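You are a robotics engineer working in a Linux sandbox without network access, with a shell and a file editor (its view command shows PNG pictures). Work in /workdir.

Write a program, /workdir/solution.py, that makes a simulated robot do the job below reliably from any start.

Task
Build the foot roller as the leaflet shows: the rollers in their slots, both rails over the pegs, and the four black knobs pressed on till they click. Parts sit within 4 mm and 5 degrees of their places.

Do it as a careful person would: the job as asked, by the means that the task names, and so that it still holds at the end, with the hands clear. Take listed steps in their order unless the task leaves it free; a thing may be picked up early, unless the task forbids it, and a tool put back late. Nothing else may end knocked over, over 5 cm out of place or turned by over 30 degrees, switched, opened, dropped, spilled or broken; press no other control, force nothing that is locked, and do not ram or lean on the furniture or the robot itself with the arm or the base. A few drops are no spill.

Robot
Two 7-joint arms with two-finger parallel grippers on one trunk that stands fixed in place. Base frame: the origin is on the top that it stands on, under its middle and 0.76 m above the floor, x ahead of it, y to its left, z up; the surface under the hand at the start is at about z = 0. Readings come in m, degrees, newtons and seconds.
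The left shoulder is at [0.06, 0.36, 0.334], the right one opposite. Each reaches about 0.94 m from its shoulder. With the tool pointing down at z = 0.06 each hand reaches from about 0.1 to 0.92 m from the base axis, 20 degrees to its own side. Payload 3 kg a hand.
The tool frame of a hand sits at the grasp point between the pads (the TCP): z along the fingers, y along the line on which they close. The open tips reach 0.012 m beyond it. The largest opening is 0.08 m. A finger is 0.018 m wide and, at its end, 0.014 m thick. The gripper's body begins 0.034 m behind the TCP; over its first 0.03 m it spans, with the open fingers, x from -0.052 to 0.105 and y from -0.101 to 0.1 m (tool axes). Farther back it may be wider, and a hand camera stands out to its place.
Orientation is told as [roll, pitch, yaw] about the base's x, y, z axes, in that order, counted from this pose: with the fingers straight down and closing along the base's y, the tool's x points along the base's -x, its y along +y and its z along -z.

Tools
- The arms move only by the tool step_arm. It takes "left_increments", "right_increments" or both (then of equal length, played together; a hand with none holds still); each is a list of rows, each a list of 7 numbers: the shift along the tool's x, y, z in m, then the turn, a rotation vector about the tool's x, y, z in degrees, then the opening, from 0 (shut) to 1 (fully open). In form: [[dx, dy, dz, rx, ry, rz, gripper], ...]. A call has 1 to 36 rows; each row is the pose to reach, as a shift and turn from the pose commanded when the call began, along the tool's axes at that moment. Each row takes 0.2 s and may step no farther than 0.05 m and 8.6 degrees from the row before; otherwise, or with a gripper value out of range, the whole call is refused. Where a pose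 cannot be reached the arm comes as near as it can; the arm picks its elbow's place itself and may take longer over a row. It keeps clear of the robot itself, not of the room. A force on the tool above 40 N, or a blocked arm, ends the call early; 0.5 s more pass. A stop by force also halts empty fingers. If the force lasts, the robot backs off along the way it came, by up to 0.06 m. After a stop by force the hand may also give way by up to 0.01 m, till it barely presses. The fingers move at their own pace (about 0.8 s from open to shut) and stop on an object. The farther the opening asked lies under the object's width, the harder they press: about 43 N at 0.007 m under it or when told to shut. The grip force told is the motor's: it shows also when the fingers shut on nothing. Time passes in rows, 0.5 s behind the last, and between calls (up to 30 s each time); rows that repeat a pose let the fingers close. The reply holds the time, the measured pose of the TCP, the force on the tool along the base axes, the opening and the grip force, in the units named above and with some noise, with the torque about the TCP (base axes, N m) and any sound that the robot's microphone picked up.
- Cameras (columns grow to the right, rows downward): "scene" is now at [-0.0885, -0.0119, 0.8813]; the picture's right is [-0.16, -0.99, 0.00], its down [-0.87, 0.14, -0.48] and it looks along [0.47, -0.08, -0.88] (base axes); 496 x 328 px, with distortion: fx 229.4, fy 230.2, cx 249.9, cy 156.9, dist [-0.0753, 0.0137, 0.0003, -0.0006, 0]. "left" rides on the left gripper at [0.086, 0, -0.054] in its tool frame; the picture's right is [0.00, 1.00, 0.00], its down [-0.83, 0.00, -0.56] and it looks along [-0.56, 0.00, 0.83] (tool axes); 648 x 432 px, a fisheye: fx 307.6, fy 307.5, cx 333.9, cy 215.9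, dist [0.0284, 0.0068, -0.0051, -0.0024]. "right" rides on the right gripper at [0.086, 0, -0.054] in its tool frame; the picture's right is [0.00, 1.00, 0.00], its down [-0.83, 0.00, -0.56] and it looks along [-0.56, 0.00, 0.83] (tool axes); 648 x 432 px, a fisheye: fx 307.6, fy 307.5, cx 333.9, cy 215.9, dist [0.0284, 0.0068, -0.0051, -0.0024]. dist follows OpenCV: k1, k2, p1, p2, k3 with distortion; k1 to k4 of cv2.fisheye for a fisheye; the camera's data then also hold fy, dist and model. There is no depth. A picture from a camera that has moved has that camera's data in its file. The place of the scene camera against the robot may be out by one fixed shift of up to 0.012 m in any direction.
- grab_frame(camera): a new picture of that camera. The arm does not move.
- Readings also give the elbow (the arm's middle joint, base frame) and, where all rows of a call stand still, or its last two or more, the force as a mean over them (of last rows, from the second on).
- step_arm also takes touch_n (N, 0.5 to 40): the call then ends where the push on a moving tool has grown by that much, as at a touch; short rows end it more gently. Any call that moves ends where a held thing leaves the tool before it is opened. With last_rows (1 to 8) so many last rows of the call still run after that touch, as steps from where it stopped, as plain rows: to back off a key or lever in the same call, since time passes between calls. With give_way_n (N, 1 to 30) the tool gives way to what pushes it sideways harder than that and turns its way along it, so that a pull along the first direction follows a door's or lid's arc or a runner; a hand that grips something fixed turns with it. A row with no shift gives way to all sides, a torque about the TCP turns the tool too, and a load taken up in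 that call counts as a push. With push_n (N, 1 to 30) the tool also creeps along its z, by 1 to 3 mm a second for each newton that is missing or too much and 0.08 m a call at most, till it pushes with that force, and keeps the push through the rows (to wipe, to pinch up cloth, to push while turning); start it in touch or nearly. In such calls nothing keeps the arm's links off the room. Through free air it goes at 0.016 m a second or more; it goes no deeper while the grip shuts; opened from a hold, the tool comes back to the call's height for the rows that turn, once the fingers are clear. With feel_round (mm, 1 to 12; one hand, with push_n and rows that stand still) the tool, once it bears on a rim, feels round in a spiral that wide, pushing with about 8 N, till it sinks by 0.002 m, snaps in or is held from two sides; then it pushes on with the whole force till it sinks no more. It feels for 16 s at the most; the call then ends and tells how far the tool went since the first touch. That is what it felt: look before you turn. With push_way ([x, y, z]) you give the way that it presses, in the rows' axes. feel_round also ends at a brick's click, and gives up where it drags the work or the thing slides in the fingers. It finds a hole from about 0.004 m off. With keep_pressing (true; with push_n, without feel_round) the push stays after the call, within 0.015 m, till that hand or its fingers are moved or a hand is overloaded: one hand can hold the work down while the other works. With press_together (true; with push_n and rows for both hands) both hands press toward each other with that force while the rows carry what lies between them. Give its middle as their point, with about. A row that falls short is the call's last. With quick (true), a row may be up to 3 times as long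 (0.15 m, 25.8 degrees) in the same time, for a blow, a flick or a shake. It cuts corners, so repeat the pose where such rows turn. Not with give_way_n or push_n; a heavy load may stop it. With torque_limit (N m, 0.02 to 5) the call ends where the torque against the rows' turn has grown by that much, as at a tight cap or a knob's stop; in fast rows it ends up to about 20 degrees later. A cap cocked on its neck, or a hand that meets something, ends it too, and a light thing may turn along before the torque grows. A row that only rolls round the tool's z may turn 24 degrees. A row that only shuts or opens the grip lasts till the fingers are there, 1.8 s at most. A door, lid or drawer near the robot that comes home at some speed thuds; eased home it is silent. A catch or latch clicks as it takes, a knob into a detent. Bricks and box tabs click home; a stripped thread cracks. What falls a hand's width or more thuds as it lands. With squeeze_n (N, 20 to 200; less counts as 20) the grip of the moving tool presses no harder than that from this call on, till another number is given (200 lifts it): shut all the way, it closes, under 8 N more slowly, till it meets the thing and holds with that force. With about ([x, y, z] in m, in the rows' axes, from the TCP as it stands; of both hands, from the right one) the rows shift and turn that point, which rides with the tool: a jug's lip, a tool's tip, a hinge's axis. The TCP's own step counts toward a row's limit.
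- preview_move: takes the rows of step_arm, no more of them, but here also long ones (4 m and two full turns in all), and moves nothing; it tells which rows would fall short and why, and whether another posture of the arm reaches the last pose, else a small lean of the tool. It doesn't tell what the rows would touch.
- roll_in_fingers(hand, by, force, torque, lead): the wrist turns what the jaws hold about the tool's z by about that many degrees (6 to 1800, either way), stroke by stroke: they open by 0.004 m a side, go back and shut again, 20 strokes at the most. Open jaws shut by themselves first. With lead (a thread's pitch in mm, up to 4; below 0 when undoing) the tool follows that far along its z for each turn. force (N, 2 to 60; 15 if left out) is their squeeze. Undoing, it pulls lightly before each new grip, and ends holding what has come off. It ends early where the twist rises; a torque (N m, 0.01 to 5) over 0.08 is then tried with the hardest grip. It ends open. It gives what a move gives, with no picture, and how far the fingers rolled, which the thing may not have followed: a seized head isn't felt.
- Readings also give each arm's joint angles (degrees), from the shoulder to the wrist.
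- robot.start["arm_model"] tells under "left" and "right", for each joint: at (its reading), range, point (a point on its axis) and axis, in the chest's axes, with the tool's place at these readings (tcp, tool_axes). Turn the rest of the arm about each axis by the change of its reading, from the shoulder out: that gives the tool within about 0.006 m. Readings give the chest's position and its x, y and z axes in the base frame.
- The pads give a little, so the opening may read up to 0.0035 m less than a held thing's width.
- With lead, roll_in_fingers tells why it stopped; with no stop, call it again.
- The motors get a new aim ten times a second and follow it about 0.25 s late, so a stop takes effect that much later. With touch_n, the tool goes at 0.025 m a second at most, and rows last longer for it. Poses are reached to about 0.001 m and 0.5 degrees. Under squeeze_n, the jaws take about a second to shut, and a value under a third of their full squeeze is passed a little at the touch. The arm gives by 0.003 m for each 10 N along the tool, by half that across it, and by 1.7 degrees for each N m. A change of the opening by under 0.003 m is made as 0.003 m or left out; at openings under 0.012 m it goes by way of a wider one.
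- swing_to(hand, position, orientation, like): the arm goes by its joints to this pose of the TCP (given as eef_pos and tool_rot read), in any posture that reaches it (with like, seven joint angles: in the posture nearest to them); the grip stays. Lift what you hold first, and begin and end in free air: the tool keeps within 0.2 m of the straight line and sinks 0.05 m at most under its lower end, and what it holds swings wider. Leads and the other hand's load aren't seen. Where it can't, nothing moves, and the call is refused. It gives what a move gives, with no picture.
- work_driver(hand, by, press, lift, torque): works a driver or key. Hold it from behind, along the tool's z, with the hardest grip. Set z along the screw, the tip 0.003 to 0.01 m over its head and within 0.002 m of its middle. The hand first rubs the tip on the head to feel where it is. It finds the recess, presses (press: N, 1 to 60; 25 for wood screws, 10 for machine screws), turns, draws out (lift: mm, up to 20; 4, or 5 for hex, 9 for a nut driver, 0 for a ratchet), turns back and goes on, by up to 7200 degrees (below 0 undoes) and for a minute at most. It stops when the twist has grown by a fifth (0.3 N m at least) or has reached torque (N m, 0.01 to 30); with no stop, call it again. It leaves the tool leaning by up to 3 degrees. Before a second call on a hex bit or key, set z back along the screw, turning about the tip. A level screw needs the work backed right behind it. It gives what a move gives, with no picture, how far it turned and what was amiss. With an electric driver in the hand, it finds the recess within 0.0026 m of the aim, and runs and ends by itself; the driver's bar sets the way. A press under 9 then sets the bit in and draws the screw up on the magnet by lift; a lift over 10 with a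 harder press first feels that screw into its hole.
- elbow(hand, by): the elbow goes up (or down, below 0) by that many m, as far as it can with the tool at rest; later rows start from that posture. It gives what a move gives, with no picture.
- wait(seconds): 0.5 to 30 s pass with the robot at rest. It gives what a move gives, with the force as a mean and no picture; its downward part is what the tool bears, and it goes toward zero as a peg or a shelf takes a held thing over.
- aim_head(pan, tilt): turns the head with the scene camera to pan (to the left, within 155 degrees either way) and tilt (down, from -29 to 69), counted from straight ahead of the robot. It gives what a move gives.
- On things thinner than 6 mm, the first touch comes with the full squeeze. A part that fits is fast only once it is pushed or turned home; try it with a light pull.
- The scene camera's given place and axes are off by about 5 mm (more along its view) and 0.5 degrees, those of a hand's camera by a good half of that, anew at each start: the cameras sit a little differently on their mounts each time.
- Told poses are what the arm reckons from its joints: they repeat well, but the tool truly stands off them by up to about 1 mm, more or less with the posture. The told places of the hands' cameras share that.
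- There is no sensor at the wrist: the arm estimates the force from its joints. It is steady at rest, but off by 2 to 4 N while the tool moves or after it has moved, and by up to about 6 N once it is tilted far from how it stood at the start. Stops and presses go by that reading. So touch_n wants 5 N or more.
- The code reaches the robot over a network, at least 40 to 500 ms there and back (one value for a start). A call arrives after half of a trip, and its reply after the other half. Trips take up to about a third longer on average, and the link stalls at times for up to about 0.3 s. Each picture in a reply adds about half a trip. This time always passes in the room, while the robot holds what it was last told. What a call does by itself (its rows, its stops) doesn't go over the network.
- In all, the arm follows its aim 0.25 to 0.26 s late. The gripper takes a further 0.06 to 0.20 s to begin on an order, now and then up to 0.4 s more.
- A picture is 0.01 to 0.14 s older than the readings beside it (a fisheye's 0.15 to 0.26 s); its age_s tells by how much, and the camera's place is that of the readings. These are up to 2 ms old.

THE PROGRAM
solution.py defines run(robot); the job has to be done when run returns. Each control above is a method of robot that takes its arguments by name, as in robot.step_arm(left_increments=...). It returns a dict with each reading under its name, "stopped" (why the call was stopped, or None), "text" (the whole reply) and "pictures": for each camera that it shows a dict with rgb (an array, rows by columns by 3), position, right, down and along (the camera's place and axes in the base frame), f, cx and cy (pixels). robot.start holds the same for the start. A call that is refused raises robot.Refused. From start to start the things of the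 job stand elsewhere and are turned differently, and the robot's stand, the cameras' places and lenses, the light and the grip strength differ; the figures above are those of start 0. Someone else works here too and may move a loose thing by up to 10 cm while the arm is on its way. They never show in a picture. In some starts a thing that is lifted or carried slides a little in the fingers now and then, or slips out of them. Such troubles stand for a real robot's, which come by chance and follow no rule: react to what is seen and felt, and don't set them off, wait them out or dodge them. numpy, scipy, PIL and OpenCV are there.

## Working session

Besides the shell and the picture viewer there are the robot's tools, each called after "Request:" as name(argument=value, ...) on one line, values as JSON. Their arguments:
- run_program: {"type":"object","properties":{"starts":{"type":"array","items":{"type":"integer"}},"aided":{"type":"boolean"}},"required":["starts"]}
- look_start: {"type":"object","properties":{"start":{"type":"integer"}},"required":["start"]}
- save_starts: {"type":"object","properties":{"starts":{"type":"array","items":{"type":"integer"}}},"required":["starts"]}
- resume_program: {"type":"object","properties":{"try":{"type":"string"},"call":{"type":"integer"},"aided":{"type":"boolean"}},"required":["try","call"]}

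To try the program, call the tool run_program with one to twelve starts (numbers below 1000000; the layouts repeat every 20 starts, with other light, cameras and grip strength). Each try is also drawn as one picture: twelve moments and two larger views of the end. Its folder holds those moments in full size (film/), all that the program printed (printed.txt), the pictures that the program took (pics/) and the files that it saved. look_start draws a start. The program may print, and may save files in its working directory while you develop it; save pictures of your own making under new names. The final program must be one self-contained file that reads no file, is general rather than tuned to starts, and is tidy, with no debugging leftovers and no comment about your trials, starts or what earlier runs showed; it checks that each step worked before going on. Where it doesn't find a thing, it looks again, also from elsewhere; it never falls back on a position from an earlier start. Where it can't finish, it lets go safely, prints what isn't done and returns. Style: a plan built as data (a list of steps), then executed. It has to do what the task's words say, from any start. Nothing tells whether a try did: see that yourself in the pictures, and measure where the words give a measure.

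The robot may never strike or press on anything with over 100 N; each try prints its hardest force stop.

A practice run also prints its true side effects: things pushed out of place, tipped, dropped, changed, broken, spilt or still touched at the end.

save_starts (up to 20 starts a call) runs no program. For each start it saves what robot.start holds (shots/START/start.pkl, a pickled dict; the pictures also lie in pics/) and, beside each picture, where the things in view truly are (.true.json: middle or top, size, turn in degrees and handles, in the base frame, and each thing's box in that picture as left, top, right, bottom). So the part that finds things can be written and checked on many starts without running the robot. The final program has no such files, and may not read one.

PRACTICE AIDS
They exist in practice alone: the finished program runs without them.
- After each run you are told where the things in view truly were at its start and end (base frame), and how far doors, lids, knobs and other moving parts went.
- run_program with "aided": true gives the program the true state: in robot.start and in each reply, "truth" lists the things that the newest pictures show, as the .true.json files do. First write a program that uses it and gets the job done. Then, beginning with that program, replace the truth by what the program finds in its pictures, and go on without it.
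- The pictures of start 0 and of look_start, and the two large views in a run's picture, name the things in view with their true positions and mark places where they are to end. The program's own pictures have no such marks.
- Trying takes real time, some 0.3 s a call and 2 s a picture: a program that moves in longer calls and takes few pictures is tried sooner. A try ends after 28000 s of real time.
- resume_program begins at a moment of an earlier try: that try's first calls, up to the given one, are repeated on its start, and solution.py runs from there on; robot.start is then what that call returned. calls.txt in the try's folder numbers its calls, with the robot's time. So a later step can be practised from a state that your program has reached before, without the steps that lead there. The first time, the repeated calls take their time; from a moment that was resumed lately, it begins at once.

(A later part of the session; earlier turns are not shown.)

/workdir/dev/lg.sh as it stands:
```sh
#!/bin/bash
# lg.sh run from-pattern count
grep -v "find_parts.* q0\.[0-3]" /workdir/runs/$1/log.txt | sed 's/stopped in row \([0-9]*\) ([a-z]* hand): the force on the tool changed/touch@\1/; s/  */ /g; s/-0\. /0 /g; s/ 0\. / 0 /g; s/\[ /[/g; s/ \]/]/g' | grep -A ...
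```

Request:
run_program(starts=[54,55,57,59,60,62,63,66,67,71,76,79], aided=true)

```text
start 54: the program ran to its end; ended at 534 s after 320 calls; force stops 0; side effects: none; picture: runs/012_start54/film.png
truly, at the start (base frame, m): foot roller frame middle [0.265, -0.04, 0.034], turned -90.0 degrees; ribbed roller middle [0.277, 0.166, 0.021], turned 2.0 degrees; knobbly roller middle [0.183, 0.163, 0.021], turned 2.0 degrees; beaded roller middle [0.23, 0.164, 0.021], turned 2.0 degrees; beaded roller middle [0.371, 0.17, 0.021], turned 2.0 degrees; knobbly roller middle [0.42, 0.172, 0.021], turned -178.0 degrees; ribbed roller middle [0.326, 0.168, 0.021], turned -178.0 degrees; keeper rail middle [0.295, -0.201, 0.021], turned -87.0 degrees; keeper rail middle [0.297, -0.255, 0.021], turned -87.0 degrees; press knob middle [0.211, -0.322, 0.014], turned -87.0 degrees; press knob middle [0.271, -0.319, 0.014], turned -87.0 degrees; press knob middle [0.331, -0.316, 0.014], turned -87.0 degrees; press knob middle [0.39, -0.313, 0.014], turned -87.0 degrees; foot roller leaflet middle [0.592, -0.06, 0.133], turned -89.0 degrees; table box left latch middle [0.237, -0.427, 0.119], turned to 148.0 degrees (shut 0.0, open 150.0); table box carry handle middle [0.487, -0.59, 0.018], turned to -0.0 degrees (shut 0.0, open 92.0)
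truly, at the end (base frame, m): foot roller frame middle [0.263, -0.04, 0.034], turned -90.0 degrees; ribbed roller middle [0.153, -0.04, 0.038], turned 0.0 degrees; knobbly roller middle [0.197, -0.04, 0.038], turned 180.0 degrees; beaded roller middle [0.241, -0.04, 0.038], turned -180.0 degrees; beaded roller middle [0.285, -0.039, 0.038], turned 0.0 degrees; knobbly roller middle [0.329, -0.04, 0.038], turned 0.0 degrees; ribbed roller middle [0.374, -0.04, 0.038], turned -180.0 degrees; keeper rail middle [0.263, -0.112, 0.049], turned -90.0 degrees; keeper rail middle [0.263, 0.032, 0.049], turned -90.0 degrees; press knob middle [0.175, -0.111, 0.065], turned 48.0 degrees; press knob middle [0.175, 0.033, 0.065], turned 3.0 degrees; press knob middle [0.351, -0.112, 0.065], turned 3.0 degrees; press knob middle [0.351, 0.032, 0.065], turned 4.0 degrees
truly, parts that move: table box left latch turns from 0 (shut) to 150 (open) degrees: 148 at the start, 148 to 148 on the way, 148 at the end; table box carry handle turns from 0 (shut) to 92 (open) degrees: -0 at the start, -0 to -0 on the way, -0 at the end
 
end t 533.5 views 70

start 55: the program ran to its end; ended at 746 s after 442 calls; force stops 0; side effects: none; picture: runs/012_start55/film.png
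truly, at the start (base frame, m): foot roller frame middle [0.361, -0.069, 0.034], turned -93.0 degrees; ribbed roller middle [0.368, 0.163, 0.021], turned -1.0 degrees; knobbly roller middle [0.274, 0.165, 0.021], turned -1.0 degrees; beaded roller middle [0.321, 0.164, 0.021], turned -1.0 degrees; beaded roller middle [0.462, 0.162, 0.021], turned -1.0 degrees; knobbly roller middle [0.511, 0.161, 0.021], turned 179.0 degrees; ribbed roller middle [0.417, 0.162, 0.021], turned 179.0 degrees; keeper rail middle [0.35, -0.24, 0.021], turned -86.0 degrees; keeper rail middle [0.355, -0.294, 0.021], turned -86.0 degrees; press knob middle [0.27, -0.363, 0.014], turned -86.0 degrees; press knob middle [0.329, -0.359, 0.014], turned -86.0 degrees; press knob middle [0.389, -0.354, 0.014], turned -86.0 degrees; press knob middle [0.449, -0.35, 0.014], turned -86.0 degrees; table box left latch middle [0.337, -0.477, 0.119], turned to 148.0 degrees (shut 0.0, open 150.0); foot roller leaflet middle [0.683, -0.071, 0.133], turned -91.0 degrees; right foot roller parts tray middle [0.355, -0.297, 0.008], turned -86.0 degrees
truly, at the end (base frame, m): foot roller frame middle [0.363, -0.075, 0.034], turned -95.0 degrees; ribbed roller middle [0.254, -0.064, 0.038], turned -5.0 degrees; knobbly roller middle [0.298, -0.068, 0.038], turned 175.0 degrees; beaded roller middle [0.341, -0.072, 0.038], turned -5.0 degrees; beaded roller middle [0.385, -0.075, 0.038], turned -5.0 degrees; knobbly roller middle [0.429, -0.079, 0.038], turned -5.0 degrees; ribbed roller middle [0.473, -0.083, 0.038], turned 175.0 degrees; keeper rail middle [0.357, -0.146, 0.049], turned -95.0 degrees; keeper rail middle [0.37, -0.003, 0.049], turned -95.0 degrees; press knob middle [0.269, -0.139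, 0.065], turned 0.0 degrees; press knob middle [0.282, 0.005, 0.065], turned 0.0 degrees; press knob middle [0.376, -0.27, 0.013], turned 26.0 degrees; press knob middle [0.444, -0.154, 0.065], turned 0.0 degrees; table box left latch middle [0.337, -0.477, 0.119], turned to 148.0 degrees (shut 0.0, open 150.0)
truly, parts that move: table box left latch turns from 0 (shut) to 150 (open) degrees: 148 at the start, 148 to 148 on the way, 148 at the end; table box carry handle turns from 0 (shut) to 92 (open) degrees: -0 at the start, -0 to -0 on the way, -0 at the end
lower False knob [ 1.8 -0.9  5.9]
lower False knob [ 3.3  0.8 11.7]
lower False knob [-1.2 -0.3 13.4]
lower False knob [ 0.8  1.6 12.6]
lower False knob [ 0.3 -1.2 12.2]
the knob at +88, -72 mm on the frame: the knob does not go into its seat
the knob at +88, -72 mm on the frame: the fingers missed the knob
the knob at +88, -72 mm on the frame: the fingers met something on their way to the knob
the knob at +88, +72 mm on the frame: the fingers met something on their way to the knob
the knob at +88, +72 mm on the frame: the fingers met something on their way to the knob
the knob at +88, +72 mm on the frame: the fingers met something on their way to the knob
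the knob at +88, +72 mm on the frame: the fingers met something on their way to the knob
not done: the knob at +88, +72 mm on the frame
not done: inspecting the foot roller 
end t 745.7 views 100

start 57: the program ran to its end; ended at 453 s after 312 calls; force stops 0; side effects: none; picture: runs/012_start57/film.png
truly, at the start (base frame, m): foot roller frame middle [0.407, -0.092, 0.034], turned -89.0 degrees; ribbed roller middle [0.357, 0.13, 0.021], turned -1.0 degrees; knobbly roller middle [0.263, 0.131, 0.021], turned -1.0 degrees; beaded roller middle [0.31, 0.131, 0.021], turned -1.0 degrees; beaded roller middle [0.451, 0.129, 0.021], turned -1.0 degrees; knobbly roller middle [0.499, 0.128, 0.021], turned 179.0 degrees; ribbed roller middle [0.405, 0.129, 0.021], turned 179.0 degrees; keeper rail middle [0.348, -0.25, 0.021], turned -93.0 degrees; keeper rail middle [0.345, -0.304, 0.021], turned -93.0 degrees; press knob middle [0.252, -0.362, 0.014], turned -93.0 degrees; press knob middle [0.312, -0.365, 0.014], turned -93.0 degrees; press knob middle [0.372, -0.369, 0.014], turned -93.0 degrees; press knob middle [0.432, -0.372, 0.014], turned -93.0 degrees; table box left latch middle [0.337, -0.477, 0.119], turned to 148.0 degrees (shut 0.0, open 150.0); foot roller leaflet middle [0.677, -0.062, 0.133], turned -92.0 degrees; storage box middle [0.34, -0.65, 0.08], turned -89.0 degrees
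truly, at the end (base frame, m): foot roller frame middle [0.406, -0.093, 0.034], turned -89.0 degrees; ribbed roller middle [0.296, -0.093, 0.038], turned 1.0 degrees; knobbly roller middle [0.34, -0.093, 0.038], turned -179.0 degrees; beaded roller middle [0.384, -0.093, 0.038], turned 0.0 degrees; beaded roller middle [0.427, -0.091, 0.038], turned 0.0 degrees; knobbly roller middle [0.471, -0.093, 0.038], turned 0.0 degrees; ribbed roller middle [0.516, -0.092, 0.038], turned -179.0 degrees; keeper rail middle [0.405, -0.021, 0.049], turned -89.0 degrees; keeper rail middle [0.406, -0.165, 0.049], turned -89.0 degrees; press knob middle [0.318, -0.165, 0.065], turned -155.0 degrees; press knob middle [0.317, -0.021, 0.065], turned 176.0 degrees; press knob middle [0.494, -0.164, 0.065], turned -4.0 degrees; press knob middle [0.493, -0.02, 0.065], turned -4.0 degrees; table box left latch middle [0.337, -0.477, 0.119], turned to 148.0 degrees (shut 0.0, open 150.0)
truly, parts that move: table box left latch turns from 0 (shut) to 150 (open) degrees: 148 at the start, 148 to 148 on the way, 148 at the end; table box carry handle turns from 0 (shut) to 92 (open) degrees: -0 at the start, -0 to -0 on the way, -0 at the end
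 
end t 453.0 views 68

start 59: the program ran to its end; ended at 476 s after 303 calls; force stops 0; side effects: none; picture: runs/012_start59/film.png
truly, at the start (base frame, m): foot roller frame middle [0.4, -0.03, 0.034], turned -91.0 degrees; ribbed roller middle [0.366, 0.176, 0.021], turned -2.0 degrees; knobbly roller middle [0.272, 0.18, 0.021], turned -2.0 degrees; beaded roller middle [0.319, 0.178, 0.021], turned -2.0 degrees; beaded roller middle [0.46, 0.172, 0.021], turned -2.0 degrees; knobbly roller middle [0.509, 0.17, 0.021], turned 178.0 degrees; ribbed roller middle [0.415, 0.174, 0.021], turned 178.0 degrees; keeper rail middle [0.371, -0.191, 0.021], turned -87.0 degrees; keeper rail middle [0.374, -0.245, 0.021], turned -87.0 degrees; press knob middle [0.288, -0.313, 0.014], turned -87.0 degrees; press knob middle [0.348, -0.31, 0.014], turned -87.0 degrees; press knob middle [0.407, -0.307, 0.014], turned -87.0 degrees; press knob middle [0.467, -0.304, 0.014], turned -87.0 degrees; table box left latch middle [0.337, -0.427, 0.119], turned to 148.0 degrees (shut 0.0, open 150.0); right foot roller parts tray middle [0.374, -0.248, 0.008], turned -87.0 degrees; foot roller leaflet middle [0.689, 0.01, 0.133], turned -97.0 degrees
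truly, at the end (base frame, m): foot roller frame middle [0.398, -0.03, 0.034], turned -90.0 degrees; ribbed roller middle [0.288, -0.03, 0.038], turned -1.0 degrees; knobbly roller middle [0.333, -0.029, 0.038], turned 180.0 degrees; beaded roller middle [0.377, -0.03, 0.038], turned 0.0 degrees; beaded roller middle [0.42, -0.03, 0.038], turned -1.0 degrees; knobbly roller middle [0.463, -0.031, 0.038], turned 0.0 degrees; ribbed roller middle [0.508, -0.03, 0.038], turned 180.0 degrees; keeper rail middle [0.398, -0.101, 0.049], turned -90.0 degrees; keeper rail middle [0.399, 0.042, 0.049], turned -90.0 degrees; press knob middle [0.309, -0.101, 0.065], turned 3.0 degrees; press knob middle [0.31, 0.043, 0.065], turned -177.0 degrees; press knob middle [0.485, -0.102, 0.065], turned 3.0 degrees; press knob middle [0.486, 0.042, 0.065], turned 3.0 degrees; table box left latch middle [0.337, -0.427, 0.119], turned to 148.0 degrees (shut 0.0, open 150.0)
truly, parts that move: table box left latch turns from 0 (shut) to 150 (open) degrees: 148 at the start, 148 to 148 on the way, 148 at the end; table box carry handle turns from 0 (shut) to 92 (open) degrees: -0 at the start, -0 to -0 on the way, -0 at the end
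 
end t 476.0 views 68

start 60: the program ran to its end; ended at 1000 s after 672 calls; force stops 2, the hardest at 45 N; side effects: none; picture: runs/012_start60/film.png
truly, at the start (base frame, m): foot roller frame middle [0.322, -0.034, 0.034], turned -94.0 degrees; ribbed roller middle [0.316, 0.194, 0.021], turned -4.0 degrees; knobbly roller middle [0.223, 0.201, 0.021], turned -4.0 degrees; beaded roller middle [0.269, 0.198, 0.021], turned -4.0 degrees; beaded roller middle [0.41, 0.187, 0.021], turned -4.0 degrees; knobbly roller middle [0.459, 0.184, 0.021], turned 176.0 degrees; ribbed roller middle [0.365, 0.191, 0.021], turned 176.0 degrees; keeper rail middle [0.338, -0.197, 0.021], turned -93.0 degrees; keeper rail middle [0.335, -0.251, 0.021], turned -93.0 degrees; press knob middle [0.242, -0.309, 0.014], turned -93.0 degrees; press knob middle [0.302, -0.312, 0.014], turned -93.0 degrees; press knob middle [0.362, -0.315, 0.014], turned -93.0 degrees; press knob middle [0.422, -0.318, 0.014], turned -93.0 degrees; table box left latch middle [0.287, -0.427, 0.119], turned to 148.0 degrees (shut 0.0, open 150.0); foot roller leaflet middle [0.657, -0.065, 0.133], turned -86.0 degrees; table box carry handle middle [0.537, -0.59, 0.018], turned to -0.0 degrees (shut 0.0, open 92.0)
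truly, at the end (base frame, m): foot roller frame middle [0.313, -0.036, 0.034], turned -96.0 degrees; ribbed roller middle [0.204, -0.023, 0.038], turned -6.0 degrees; knobbly roller middle [0.249, -0.029, 0.038], turned 174.0 degrees; beaded roller middle [0.292, -0.034, 0.038], turned -6.0 degrees; beaded roller middle [0.335, -0.037, 0.038], turned -6.0 degrees; knobbly roller middle [0.38, -0.042, 0.038], turned -6.0 degrees; ribbed roller middle [0.423, -0.046, 0.038], turned 174.0 degrees; keeper rail middle [0.322, 0.036, 0.049], turned -96.0 degrees; keeper rail middle [0.165, -0.03, 0.05], turned -6.0 degrees; press knob middle [0.234, 0.045, 0.065], turned 177.0 degrees; press knob middle [0.302, -0.314, 0.014], turned -108.0 degrees; press knob middle [0.363, -0.316, 0.014], turned -108.0 degrees; press knob middle [0.218, -0.098, 0.065], turned -10.0 degrees
truly, parts that move: table box left latch turns from 0 (shut) to 150 (open) degrees: 148 at the start, 148 to 148 on the way, 148 at the end; table box carry handle turns from 0 (shut) to 92 (open) degrees: -0 at the start, -0 to -0 on the way, -0 at the end
lower False knob [7.7 0.2 5.1]
lower False knob [ 3.3 -0.7 11.4]
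lower False knob [ 1.8 -1.1 -5.6]
lower False knob [ 3.3  1.  -5.3]
lower False knob [ 0.4 -2.3 -6. ]
the knob at -88, -72 mm on the frame: the knob does not go into its seat
the knob at -88, -72 mm on the frame: the frame does not stay in sight
the knob at -88, -72 mm on the frame: the frame does not stay in sight
the knob at +88, -72 mm on the frame: the frame does not stay in sight
the knob at +88, -72 mm on the frame: the frame does not stay in sight
the knob at +88, -72 mm on the frame: the frame does not stay in sight
the knob at +88, -72 mm on the frame: the frame does not stay in sight
not done: the knob at +88, -72 mm on the frame
not done: the knob at +88, +72 mm on the frame
not done: inspecting the foot roller 
end t 1000.3 views 176

start 62: the program ran to its end; ended at 523 s after 301 calls; force stops 0; side effects: none; picture: runs/012_start62/film.png
truly, at the start (base frame, m): foot roller frame middle [0.357, -0.029, 0.034], turned -82.0 degrees; ribbed roller middle [0.361, 0.195, 0.021], turned -1.0 degrees; knobbly roller middle [0.267, 0.196, 0.021], turned -1.0 degrees; beaded roller middle [0.314, 0.195, 0.021], turned -1.0 degrees; beaded roller middle [0.455, 0.194, 0.021], turned -1.0 degrees; knobbly roller middle [0.504, 0.193, 0.021], turned 179.0 degrees; ribbed roller middle [0.41, 0.194, 0.021], turned 179.0 degrees; keeper rail middle [0.383, -0.199, 0.021], turned -86.0 degrees; keeper rail middle [0.387, -0.253, 0.021], turned -86.0 degrees; press knob middle [0.302, -0.322, 0.014], turned -86.0 degrees; press knob middle [0.362, -0.318, 0.014], turned -86.0 degrees; press knob middle [0.422, -0.314, 0.014], turned -86.0 degrees; press knob middle [0.481, -0.31, 0.014], turned -86.0 degrees; foot roller leaflet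 middle [0.693, -0.005, 0.133], turned -99.0 degrees; table box left latch middle [0.337, -0.427, 0.119], turned to 148.0 degrees (shut 0.0, open 150.0); right foot roller parts tray middle [0.387, -0.256, 0.008], turned -86.0 degrees
truly, at the end (base frame, m): foot roller frame middle [0.356, -0.028, 0.034], turned -82.0 degrees; ribbed roller middle [0.248, -0.045, 0.038], turned 8.0 degrees; knobbly roller middle [0.291, -0.038, 0.038], turned -172.0 degrees; beaded roller middle [0.335, -0.032, 0.038], turned 8.0 degrees; beaded roller middle [0.377, -0.026, 0.038], turned 8.0 degrees; knobbly roller middle [0.421, -0.019, 0.038], turned 8.0 degrees; ribbed roller middle [0.465, -0.014, 0.038], turned -172.0 degrees; keeper rail middle [0.366, -0.099, 0.049], turned -82.0 degrees; keeper rail middle [0.346, 0.043, 0.049], turned -82.0 degrees; press knob middle [0.279, -0.112, 0.065], turned -167.0 degrees; press knob middle [0.259, 0.03, 0.065], turned -167.0 degrees; press knob middle [0.453, -0.087, 0.065], turned 13.0 degrees; press knob middle [0.433, 0.055, 0.065], turned 38.0 degrees; table box left latch middle [0.337, -0.427, 0.119], turned to 148.0 degrees (shut 0.0, open 150.0)
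truly, parts that move: table box left latch turns from 0 (shut) to 150 (open) degrees: 148 at the start, 148 to 148 on the way, 148 at the end; table box carry handle turns from 0 (shut) to 92 (open) degrees: -0 at the start, -0 to -0 on the way, -0 at the end
 
end t 522.8 views 68

start 63: the program ran to its end; ended at 502 s after 300 calls; force stops 0; side effects: none; picture: runs/012_start63/film.png
truly, at the start (base frame, m): foot roller frame middle [0.323, -0.048, 0.034], turned -92.0 degrees; ribbed roller middle [0.307, 0.19, 0.021], turned 11.0 degrees; knobbly roller middle [0.215, 0.172, 0.021], turned 11.0 degrees; beaded roller middle [0.261, 0.181, 0.021], turned 11.0 degrees; beaded roller middle [0.4, 0.207, 0.021], turned 11.0 degrees; knobbly roller middle [0.448, 0.217, 0.021], turned -169.0 degrees; ribbed roller middle [0.355, 0.199, 0.021], turned -169.0 degrees; keeper rail middle [0.34, -0.196, 0.021], turned -90.0 degrees; keeper rail middle [0.34, -0.25, 0.021], turned -90.0 degrees; press knob middle [0.25, -0.313, 0.014], turned -90.0 degrees; press knob middle [0.31, -0.313, 0.014], turned -90.0 degrees; press knob middle [0.37, -0.313, 0.014], turned -90.0 degrees; press knob middle [0.43, -0.313, 0.014], turned -90.0 degrees; table box left latch middle [0.287, -0.427, 0.119], turned to 148.0 degrees (shut 0.0, open 150.0); right foot roller parts tray middle [0.34, -0.253, 0.008], turned -90.0 degrees; foot roller leaflet middle [0.661, -0.084, 0.133], turned -96.0 degrees
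truly, at the end (base frame, m): foot roller frame middle [0.323, -0.048, 0.034], turned -92.0 degrees; ribbed roller middle [0.213, -0.044, 0.038], turned -1.0 degrees; knobbly roller middle [0.256, -0.046, 0.038], turned 178.0 degrees; beaded roller middle [0.301, -0.048, 0.038], turned 179.0 degrees; beaded roller middle [0.345, -0.049, 0.038], turned -2.0 degrees; knobbly roller middle [0.388, -0.049, 0.038], turned -2.0 degrees; ribbed roller middle [0.433, -0.051, 0.038], turned 178.0 degrees; keeper rail middle [0.324, 0.024, 0.049], turned -91.0 degrees; keeper rail middle [0.321, -0.12, 0.049], turned -92.0 degrees; press knob middle [0.233, -0.117, 0.065], turned 13.0 degrees; press knob middle [0.237, 0.027, 0.065], turned 178.0 degrees; press knob middle [0.409, -0.122, 0.065], turned -2.0 degrees; press knob middle [0.413, 0.022, 0.065], turned -2.0 degrees
truly, parts that move: table box left latch turns from 0 (shut) to 150 (open) degrees: 148 at the start, 148 to 148 on the way, 148 at the end; table box carry handle turns from 0 (shut) to 92 (open) degrees: -0 at the start, -0 to -0 on the way, -0 at the end
 
end t 501.7 views 68

start 66: the program ran to its end; ended at 512 s after 316 calls; force stops 0; side effects: none; picture: runs/012_start66/film.png
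truly, at the start (base frame, m): foot roller frame middle [0.264, -0.052, 0.034], turned -88.0 degrees; ribbed roller middle [0.254, 0.17, 0.021], turned 3.0 degrees; knobbly roller middle [0.16, 0.165, 0.021], turned 3.0 degrees; beaded roller middle [0.207, 0.167, 0.021], turned 3.0 degrees; beaded roller middle [0.348, 0.175, 0.021], turned 3.0 degrees; knobbly roller middle [0.397, 0.178, 0.021], turned -177.0 degrees; ribbed roller middle [0.303, 0.173, 0.021], turned -177.0 degrees; keeper rail middle [0.299, -0.202, 0.021], turned -88.0 degrees; keeper rail middle [0.3, -0.256, 0.021], turned -88.0 degrees; press knob middle [0.212, -0.322, 0.014], turned -88.0 degrees; press knob middle [0.272, -0.32, 0.014], turned -88.0 degrees; press knob middle [0.332, -0.318, 0.014], turned -88.0 degrees; press knob middle [0.392, -0.316, 0.014], turned -88.0 degrees; foot roller leaflet middle [0.598, -0.086, 0.133], turned -98.0 degrees; table box left latch middle [0.237, -0.427, 0.119], turned to 148.0 degrees (shut 0.0, open 150.0); right foot roller parts tray middle [0.301, -0.259, 0.008], turned -88.0 degrees
truly, at the end (base frame, m): foot roller frame middle [0.261, -0.052, 0.034], turned -88.0 degrees; ribbed roller middle [0.152, -0.056, 0.038], turned 2.0 degrees; knobbly roller middle [0.196, -0.054, 0.038], turned -178.0 degrees; beaded roller middle [0.24, -0.052, 0.038], turned 2.0 degrees; beaded roller middle [0.284, -0.053, 0.038], turned 1.0 degrees; knobbly roller middle [0.327, -0.05, 0.038], turned 2.0 degrees; ribbed roller middle [0.371, -0.049, 0.038], turned -178.0 degrees; keeper rail middle [0.264, -0.124, 0.049], turned -88.0 degrees; keeper rail middle [0.26, 0.02, 0.049], turned -88.0 degrees; press knob middle [0.176, -0.127, 0.065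], turned -131.0 degrees; press knob middle [0.171, 0.017, 0.065], turned -176.0 degrees; press knob middle [0.352, -0.121, 0.065], turned 4.0 degrees; press knob middle [0.347, 0.023, 0.065], turned 4.0 degrees
truly, parts that move: table box left latch turns from 0 (shut) to 150 (open) degrees: 148 at the start, 148 to 148 on the way, 148 at the end; table box carry handle turns from 0 (shut) to 92 (open) degrees: -0 at the start, -0 to -0 on the way, -0 at the end
 
end t 512.3 views 68

start 67: the program ran to its end; ended at 532 s after 337 calls; force stops 0; side effects: none; picture: runs/012_start67/film.png
truly, at the start (base frame, m): foot roller frame middle [0.267, -0.047, 0.034], turned -88.0 degrees; ribbed roller middle [0.254, 0.182, 0.021], turned 8.0 degrees; knobbly roller middle [0.161, 0.169, 0.021], turned 8.0 degrees; beaded roller middle [0.207, 0.176, 0.021], turned 8.0 degrees; beaded roller middle [0.347, 0.195, 0.021], turned 8.0 degrees; knobbly roller middle [0.395, 0.202, 0.021], turned -172.0 degrees; ribbed roller middle [0.302, 0.189, 0.021], turned -172.0 degrees; keeper rail middle [0.299, -0.199, 0.021], turned -91.0 degrees; keeper rail middle [0.298, -0.253, 0.021], turned -91.0 degrees; press knob middle [0.207, -0.315, 0.014], turned -91.0 degrees; press knob middle [0.267, -0.316, 0.014], turned -91.0 degrees; press knob middle [0.327, -0.317, 0.014], turned -91.0 degrees; press knob middle [0.387, -0.318, 0.014], turned -91.0 degrees; table box left latch middle [0.237, -0.427, 0.119], turned to 148.0 degrees (shut 0.0, open 150.0); foot roller leaflet middle [0.596, -0.069, 0.133], turned -92.0 degrees; right foot roller parts tray middle [0.298, -0.256, 0.008], turned -91.0 degrees
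truly, at the end (base frame, m): foot roller frame middle [0.266, -0.046, 0.034], turned -87.0 degrees; ribbed roller middle [0.156, -0.053, 0.038], turned 2.0 degrees; knobbly roller middle [0.2, -0.049, 0.038], turned -177.0 degrees; beaded roller middle [0.244, -0.048, 0.038], turned 3.0 degrees; beaded roller middle [0.288, -0.046, 0.038], turned 2.0 degrees; knobbly roller middle [0.331, -0.044, 0.038], turned 3.0 degrees; ribbed roller middle [0.375, -0.042, 0.038], turned -177.0 degrees; keeper rail middle [0.263, 0.025, 0.049], turned -87.0 degrees; keeper rail middle [0.269, -0.118, 0.049], turned -87.0 degrees; press knob middle [0.181, -0.122, 0.065], turned -134.0 degrees; press knob middle [0.174, 0.021, 0.065], turned -178.0 degrees; press knob middle [0.357, -0.114, 0.065], turned 2.0 degrees; press knob middle [0.35, 0.03, 0.065], turned 1.0 degrees
truly, parts that move: table box left latch turns from 0 (shut) to 150 (open) degrees: 148 at the start, 148 to 148 on the way, 148 at the end; table box carry handle turns from 0 (shut) to 92 (open) degrees: -0 at the start, -0 to -0 on the way, -0 at the end
the rail at +0, +72 mm on the frame: the left hand did not get to its goal: stopped in row 7 (left hand): the held thing left the tool; the commanded pose is now the measured one 
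end t 532.3 views 74

start 71: the program ran to its end; ended at 459 s after 310 calls; force stops 0; side effects: none; picture: runs/012_start71/film.png
truly, at the start (base frame, m): foot roller frame middle [0.41, -0.089, 0.034], turned -89.0 degrees; ribbed roller middle [0.35, 0.15, 0.021], turned -6.0 degrees; knobbly roller middle [0.256, 0.159, 0.021], turned -6.0 degrees; beaded roller middle [0.303, 0.155, 0.021], turned -6.0 degrees; beaded roller middle [0.444, 0.141, 0.021], turned -6.0 degrees; knobbly roller middle [0.492, 0.137, 0.021], turned 175.0 degrees; ribbed roller middle [0.398, 0.146, 0.021], turned 175.0 degrees; keeper rail middle [0.336, -0.271, 0.021], turned -80.0 degrees; keeper rail middle [0.345, -0.324, 0.021], turned -80.0 degrees; press knob middle [0.267, -0.402, 0.014], turned -80.0 degrees; press knob middle [0.326, -0.392, 0.014], turned -80.0 degrees; press knob middle [0.385, -0.381, 0.014], turned -80.0 degrees; press knob middle [0.444, -0.371, 0.014], turned -80.0 degrees; table box left latch middle [0.337, -0.477, 0.119], turned to 148.0 degrees (shut 0.0, open 150.0); foot roller leaflet middle [0.694, -0.08, 0.133], turned -85.0 degrees; storage box middle [0.34, -0.65, 0.08], turned -89.0 degrees
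truly, at the end (base frame, m): foot roller frame middle [0.409, -0.09, 0.034], turned -89.0 degrees; ribbed roller middle [0.3, -0.093, 0.038], turned 1.0 degrees; knobbly roller middle [0.344, -0.091, 0.038], turned -179.0 degrees; beaded roller middle [0.388, -0.09, 0.038], turned -179.0 degrees; beaded roller middle [0.432, -0.091, 0.038], turned 1.0 degrees; knobbly roller middle [0.475, -0.09, 0.038], turned 1.0 degrees; ribbed roller middle [0.519, -0.088, 0.038], turned -179.0 degrees; keeper rail middle [0.411, -0.162, 0.049], turned -89.0 degrees; keeper rail middle [0.409, -0.018, 0.049], turned -89.0 degrees; press knob middle [0.322, -0.163, 0.065], turned -156.0 degrees; press knob middle [0.32, -0.019, 0.065], turned -165.0 degrees; press knob middle [0.498, -0.16, 0.065], turned 13.0 degrees; press knob middle [0.496, -0.016, 0.065], turned 15.0 degrees; table box left latch middle [0.337, -0.477, 0.119], turned to 148.0 degrees (shut 0.0, open 150.0)
truly, parts that move: table box left latch turns from 0 (shut) to 150 (open) degrees: 148 at the start, 148 to 148 on the way, 148 at the end; table box carry handle turns from 0 (shut) to 92 (open) degrees: -0 at the start, -0 to -0 on the way, -0 at the end
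 
end t 458.9 views 68

start 76: the program ran to its end; ended at 511 s after 566 calls; force stops 0; side effects: none; picture: runs/012_start76/film.png
truly, at the start (base frame, m): foot roller frame middle [0.309, -0.128, 0.034], turned -96.0 degrees; ribbed roller middle [0.311, 0.114, 0.021], turned 4.0 degrees; knobbly roller middle [0.217, 0.107, 0.021], turned 4.0 degrees; beaded roller middle [0.264, 0.11, 0.021], turned 4.0 degrees; beaded roller middle [0.405, 0.121, 0.021], turned 4.0 degrees; knobbly roller middle [0.453, 0.125, 0.021], turned -176.0 degrees; ribbed roller middle [0.36, 0.118, 0.021], turned -176.0 degrees; keeper rail middle [0.34, -0.296, 0.021], turned -90.0 degrees; keeper rail middle [0.34, -0.35, 0.021], turned -90.0 degrees; press knob middle [0.25, -0.413, 0.014], turned -90.0 degrees; press knob middle [0.31, -0.413, 0.014], turned -90.0 degrees; press knob middle [0.37, -0.413, 0.014], turned -90.0 degrees; press knob middle [0.43, -0.413, 0.014], turned -90.0 degrees; table box left latch middle [0.287, -0.527, 0.119], turned to 148.0 degrees (shut 0.0, open 150.0); foot roller leaflet middle [0.665, -0.153, 0.133], turned -90.0 degrees; right foot roller parts tray middle [0.34, -0.353, 0.008], turned -90.0 degrees
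truly, at the end (base frame, m): foot roller frame middle [0.307, -0.128, 0.034], turned -95.0 degrees; ribbed roller middle [0.197, -0.118, 0.038], turned -5.0 degrees; knobbly roller middle [0.241, -0.123, 0.038], turned 175.0 degrees; beaded roller middle [0.285, -0.126, 0.038], turned 175.0 degrees; beaded roller middle [0.329, -0.132, 0.038], turned -5.0 degrees; knobbly roller middle [0.372, -0.135, 0.038], turned -5.0 degrees; ribbed roller middle [0.416, -0.138, 0.038], turned 174.0 degrees; keeper rail middle [0.3, -0.2, 0.049], turned -96.0 degrees; keeper rail middle [0.313, -0.056, 0.049], turned -95.0 degrees; press knob middle [0.25, -0.413, 0.014], turned -90.0 degrees; press knob middle [0.213, -0.192, 0.065], turned 175.0 degrees; press knob middle [0.226, -0.048, 0.065], turned 175.0 degrees; press knob middle [0.43, -0.413, 0.014], turned -90.0 degrees
truly, parts that move: table box left latch turns from 0 (shut) to 150 (open) degrees: 148 at the start, 148 to 148 on the way, 148 at the end
the knob at -88, -72 mm on the frame: the knob is out of reach
the knob at -88, -72 mm on the frame: the knob is out of reach
the knob at +88, -72 mm on the frame: the knob is out of reach
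the knob at +88, -72 mm on the frame: the knob is out of reach
the knob at +88, -72 mm on the frame: the knob is out of reach
the knob at +88, -72 mm on the frame: the knob is out of reach
not done: the knob at +88, -72 mm on the frame
not done: the knob at +88, +72 mm on the frame
not done: inspecting the foot roller 
end t 511.1 views 70

start 79: the program ran to its end; ended at 477 s after 303 calls; force stops 0; side effects: none; picture: runs/012_start79/film.png
truly, at the start (base frame, m): foot roller frame middle [0.4, -0.03, 0.034], turned -91.0 degrees; ribbed roller middle [0.366, 0.176, 0.021], turned -2.0 degrees; knobbly roller middle [0.272, 0.18, 0.021], turned -2.0 degrees; beaded roller middle [0.319, 0.178, 0.021], turned -2.0 degrees; beaded roller middle [0.46, 0.172, 0.021], turned -2.0 degrees; knobbly roller middle [0.509, 0.17, 0.021], turned 178.0 degrees; ribbed roller middle [0.415, 0.174, 0.021], turned 178.0 degrees; keeper rail middle [0.371, -0.191, 0.021], turned -87.0 degrees; keeper rail middle [0.374, -0.245, 0.021], turned -87.0 degrees; press knob middle [0.288, -0.313, 0.014], turned -87.0 degrees; press knob middle [0.348, -0.31, 0.014], turned -87.0 degrees; press knob middle [0.407, -0.307, 0.014], turned -87.0 degrees; press knob middle [0.467, -0.304, 0.014], turned -87.0 degrees; table box left latch middle [0.337, -0.427, 0.119], turned to 148.0 degrees (shut 0.0, open 150.0); foot roller leaflet middle [0.689, 0.01, 0.133], turned -97.0 degrees; right foot roller parts tray middle [0.374, -0.248, 0.008], turned -87.0 degrees
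truly, at the end (base frame, m): foot roller frame middle [0.399, -0.03, 0.034], turned -91.0 degrees; ribbed roller middle [0.289, -0.028, 0.038], turned -1.0 degrees; knobbly roller middle [0.333, -0.03, 0.038], turned 179.0 degrees; beaded roller middle [0.377, -0.03, 0.038], turned -1.0 degrees; beaded roller middle [0.421, -0.031, 0.038], turned -1.0 degrees; knobbly roller middle [0.465, -0.031, 0.038], turned -1.0 degrees; ribbed roller middle [0.508, -0.031, 0.038], turned 180.0 degrees; keeper rail middle [0.398, -0.102, 0.049], turned -91.0 degrees; keeper rail middle [0.4, 0.042, 0.049], turned -90.0 degrees; press knob middle [0.31, -0.101, 0.065], turned 3.0 degrees; press knob middle [0.312, 0.043, 0.065], turned 3.0 degrees; press knob middle [0.486, -0.103, 0.065], turned 3.0 degrees; press knob middle [0.488, 0.041, 0.065], turned 3.0 degrees; table box left latch middle [0.337, -0.427, 0.119], turned to 148.0 degrees (shut 0.0, open 150.0)
truly, parts that move: table box left latch turns from 0 (shut) to 150 (open) degrees: 148 at the start, 148 to 148 on the way, 148 at the end; table box carry handle turns from 0 (shut) to 92 (open) degrees: -0 at the start, -0 to -0 on the way, -0 at the end
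 
end t 477.3 views 68
```

```bash
cd /workdir/dev; ./lg.sh 012_start55 "STEP the knob at +88, -72" 22 170 | grep -v "spot_parts"; echo; ./lg.sh 012_start60 "STEP the knob at -88, -72" 34 170 | grep -v "spot_parts"; echo;  ./lg.sh 012_start67 "STEP the rail at +0, +72" 16 170 | grep -v "q0.[0-4]"
```

```text
STEP the knob at +88, -72 mm on the frame t 434.6
 t440 l at [451.8 420.3 550.] off [1.8 0.3 0] F [-1.7, -1.0, -1.4] op 36.0 
 grip right h-90 lean 0 seat h-0 [-8.5, -41.4, 47.9, 139.6, 30.7, 73.6, 21.7]
 v61 sharpen knob q1.00 at [389.3 -353.6 14.4] h-90.0 d [-1.6 -1.9 0.1] [0 0. -0.] err [0.3 0.4 0.4] 0.0
 v62 sharpen knob q1.00 at [389.2 -353.3 15.] h-90.0 d [-0.3 -0.1 0.6] [0 0. -0.] err [0.2 0.7 1.] 0.0
 t455 r {'touch_n': 10} at [389.6 -353.7 22.1] off [0.4 -0.4 -0.4] F [0.0, 2.7, 5.3] op 34.7 
 t457 r at [389.6 -353.8 22.1] off [0 -0.1 0] F [-0.2, 2.7, 5.1] op 18.0 
 v63 measure_grip knob q0.96 at [447.4 -145.1 101.5] h-2.2 d [0.1 -0.1 -0.2] [0 0 0.] err [-0.6 -0.1 0.5] 0.0
 v63 track_frame frame q0.69 at [361.8 -68.5 0.3] h-2.7 d [-1. -0.4 0.3] [0.1 -0.1 -0.3] err [-0.2 0.5 0.3] 0.3
 t470 r {'touch_n': 8} at [447.7 -144.3 85.1] off [0.3 0.1 20.4] F [0.3, 2.4, -0.1] op 18.0 touch@4 
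 t472 r {'touch_n': 20} at [448.1 -143.8 83.7] off [0.4 0.5 22.6] F [0.4, 2.2, 0.4] op 18.0 touch@6 
 t475 r {'touch_n': 30} at [447.3 -145.3 77.9] off [-0.8 -1.5 19.8] F [-1.7, -0.2, 3.6] op 17.7 stopped in row 12 (right hand): the force on the tool change 
 v64 measure_grip knob q0.76 at [448.1 -145.6 70.7] h-2.7 d [1.1 -0.1 0.1] [0 0 0.] err [0.1 0.4 -0.3] 0.0
lower False knob [1.8 -0.9 5.9]
 v65 measure_grip knob q0.89 at [446.5 -144.5 102.9] h-2.7 d [0 0 -0.] [0 0 -0.] err [0.5 0.5 -0.1] 0.0
 v65 track_frame frame q0.72 at [363. -74.1 0.3] h-5.1 d [1.4 -5.5 0.3] [0 0 -2.4] err [0 0.9 0.3] -0.1
 v66 measure_grip knob q0.82 at [443.7 -153.6 102.8] h-5.3 d [-0.2 0 0.1] [0 0 -0.] err [0.7 0.4 -0.2] 0.0
 v66 track_frame frame q0.72 at [362.7 -74.2 0.7] h-5.2 d [-0.3 -0.2 0.7] [-0.1 -0.1 -0.1] err [-0.3 0.8 0.7] -0.2
 t490 r {'touch_n': 8} at [444.8 -153. 84.8] off [0.2 0 19.7] F [1.2, 3.0, 2.1] op 17.7 touch@5 
 t492 r {'touch_n': 20} at [444.9 -152.9 84.8] off [0.1 0.1 23.3] F [-0.4, 1.7, 0.6] op 17.7 touch@5 
 t495 r {'touch_n': 30} at [445.7 -152.9 84.3] off [0.8 0 25.8] F [0.5, 3.3, 0.8] op 17.7 touch@8 
 v67 measure_grip knob q0.80 at [447.2 -153.2 77.1] h-4.9 d [1. 0 -0.] [0 0 0.] err [1.2 -0.2 -0.9] 0.0
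lower False knob [3.3 0.8 11.7]

STEP the knob at -88, -72 mm on the frame t 309.4
 v54 spot_frame frame q0.93 at [320.1 -34.3 0.3] h-4.3 d [3.4 -3. 0.3] [0 -0.1 1.] err [-0.9 0.7 0.3] -0.3
 grip left h-105 lean 8 seat h-0 [-2.7, -33.1, 57.8, 135.5, 30.3, 66.9, 37.7]
 v55 sharpen knob q1.00 at [241.6 -309. 14.3] h-105.0 d [0.6 0.9 0.5] [0 0 -0.] err [-0.4 0 0.3] 0.0
 v56 sharpen knob q0.96 at [241.8 -308.1 16.] h-105.0 d [-0.9 0 1.8] [0 0 -0.] err [-0.2 0.9 2.] 0.0
 t326 l {'touch_n': 10} at [242.5 -308.4 24.2] off [0.7 -0.3 0.7] F [0.5, 2.2, 2.0] op 34.1 
 t327 l at [242.5 -308.4 24.3] off [0. 0 0.1] F [0.5, 2.3, 2.0] op 17.8 
 v57 measure_grip knob q0.81 at [226.4 -99.5 102.4] h-4.2 d [0.2 -0.1 -0.3] [0 0 0.] err [-1.6 -0.5 0.4] 0.0
 v57 track_frame frame q0.85 at [320.7 -34.5 1.] h-4.3 d [0.6 -0.1 1.] [0 0 -0.] err [-0.3 0.5 1.] -0.3
 t338 l {'touch_n': 8} at [228.7 -100. 86.8] off [0.6 -0.3 20.1] F [1.7, 2.4, 1.6] op 17.8 touch@4 
 t340 l {'touch_n': 20} at [230.8 -100.4 83.7] off [2.1 -0.4 20.6] F [1.2, 1.3, 1.2] op 17.6 touch@9 
 t343 l {'touch_n': 30} at [230. -99.7 78.8] off [-0.8 0.7 18.7] F [-1.6, 3.0, 3.8] op 17.6 touch@11 
 v58 measure_grip knob q0.64 at [235.3 -100. 70.7] h-4.2 d [5.1 0.1 0.4] [0 0. -0.] err [4.3 0 -1.3] 0.0
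lower False knob [7.7 0.2 5.1]
 v59 measure_grip knob q0.71 at [228. -98.9 103.2] h-4.6 d [0.9 0 -0.2] [0. 0 0.] err [5. 0.1 -1.8] 0.0
 v59 track_frame frame q0.81 at [321.3 -35.2 1.] h-3.8 d [0.7 -0.6 1.] [0 0 0.5] err [0.3 0.8 1.] 0.2
 t351 l {'touch_n': 8} at [223.6 -100.6 87.] off [0.3 -0.3 20.5] F [0.6, 1.7, 2.6] op 17.6 touch@4 
 t353 l {'touch_n': 20} at [223.5 -100.8 86.9] off [-0.1 -0.2 24.] F [0.7, 1.1, 2.1] op 17.6 touch@7 
 t356 l {'touch_n': 30} at [223.3 -101.2 84.8] off [-0.2 -0.4 25.] F [1.8, 0.5, 1.2] op 17.8 touch@10 
 v60 measure_grip knob q0.55 at [231.9 -102. 76.9] h-3.7 d [2.5 -0.3 0.5] [0 0 -0.] err [7.9 -1. -4.1] 0.0
lower False knob [3.3 -0.7 11.4]
 v61 measure_grip knob q0.66 at [230.6 -100.9 104.1] h-3.8 d [3. -0.2 0.6] [0 0 -0.] err [10.6 -0.9 -3.9] 0.0
 v61 track_frame frame q0.82 at [321.7 -34.7 0.9] h-3.7 d [0.3 0.5 0.9] [0 -0.1 0.2] err [0.7 1.3 0.9] 0.3
 t365 l {'touch_n': 8} at [215.9 -100. 69.2] off [-0.3 -0.4 4.1] F [0.0, 1.4, 3.2] op 17.8 touch@12 
 t367 l {'touch_n': 20} at [215.8 -100.2 69.] off [-0.1 -0.2 7.5] F [0.1, 1.5, 3.5] op 17.8 touch@7 
 t370 l {'touch_n': 30} at [215.1 -101. 65.8] off [-0.7 -0.8 7.3] F [-2.8, 6.6, 22.8] op 17.6 
 v62 measure_grip knob q0.61 at [230.8 -102.2 59.6] h-3.8 d [4.1 0.2 1.] [0 0 -0.] err [14.8 -1.2 -4.4] 0.0
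lower False knob [1.8 -1.1 -5.6]

STEP the rail at +0, +72 mm on the frame t 323.0
 grip left h-1 lean 0 seat h-0 [13.8, 22.9, 51.0, 132.0, -30.4, 36.7, 90.1]
 v49 sharpen rail q1.00 at [299.2 -199.5 21.2] h-0.9 d [0.5 -0.6 0.2] [0 -0.2 0.3] err [0.2 -0.5 0.2] 0.1
 v50 sharpen rail q0.95 at [299.2 -199.2 21.2] h-1.0 d [-0.1 0.3 0] [0 -0.2 0] err [0.2 -0.2 0.2] 0.0
 t332 l {'touch_n': 10} at [298.6 -198.8 28.6] off [-0.6 0.4 -0.1] F [0.9, -0.5, -0.4] op 34.1 
 t334 l at [298.7 -198.8 28.7] off [0.1 0 0.1] F [0.8, -0.3, 0.2] op 17.1 
 t336 l at [298.8 -198.7 134.9] off [0.1 0.1 -0.1] F [0.8, 1.0, -1.9] op 0.0 stopped in row 7 (left hand): the held thing left the tool; 
the rail at +0, +72 mm on the frame: the left hand did not get to its goal: stopped in row 7 (left hand): the held thing left the tool; the commanded pose is now the meas
 t338 l at [298.8 -198.7 134.8] off [0 0. -0.1] F [0.8, 1.0, -1.9] op 34.0 
STEP the rail at +0, +72 mm on the frame t 338.2
 v52 spot_frame frame q0.90 at [266.4 -47.4 0.6] h2.4 d [12.4 -1.9 0.6] [0 0 0.3] err [0.4 -0.4 0.6] 0.4
 v52 spot_parts rail q0.99 at [299.3 -194.4 20.5] h-5.6 d [-5.8 1. -0.5] [0 0.2 -0.3] err [1.3 -0.4 -0.5] 0.4
 v52 spot_parts rail q0.93 at [270.2 -120. 46.4] h2.6 d [1.3 3.9 25.4] [0 -0.7 0.4] err [1.2 -1. -2.6] 0.6
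 grip left h-6 lean 0 seat h-0 [8.1, -25.9, 49.2, 136.2, 21.8, 63.2, 43.9]
 v53 sharpen rail q1.00 at [298.5 -194.1 21.] h-5.5 d [-0.8 0.2 0.6] [0 -0.2 0.1] err [0.5 -0.1 0] 0.5
 v54 sharpen rail q0.96 at [298.5 -194. 21.] h-5.6 d [0 0.1 0] [0 -0.2 0] err [0.5 0 0] 0.4
```

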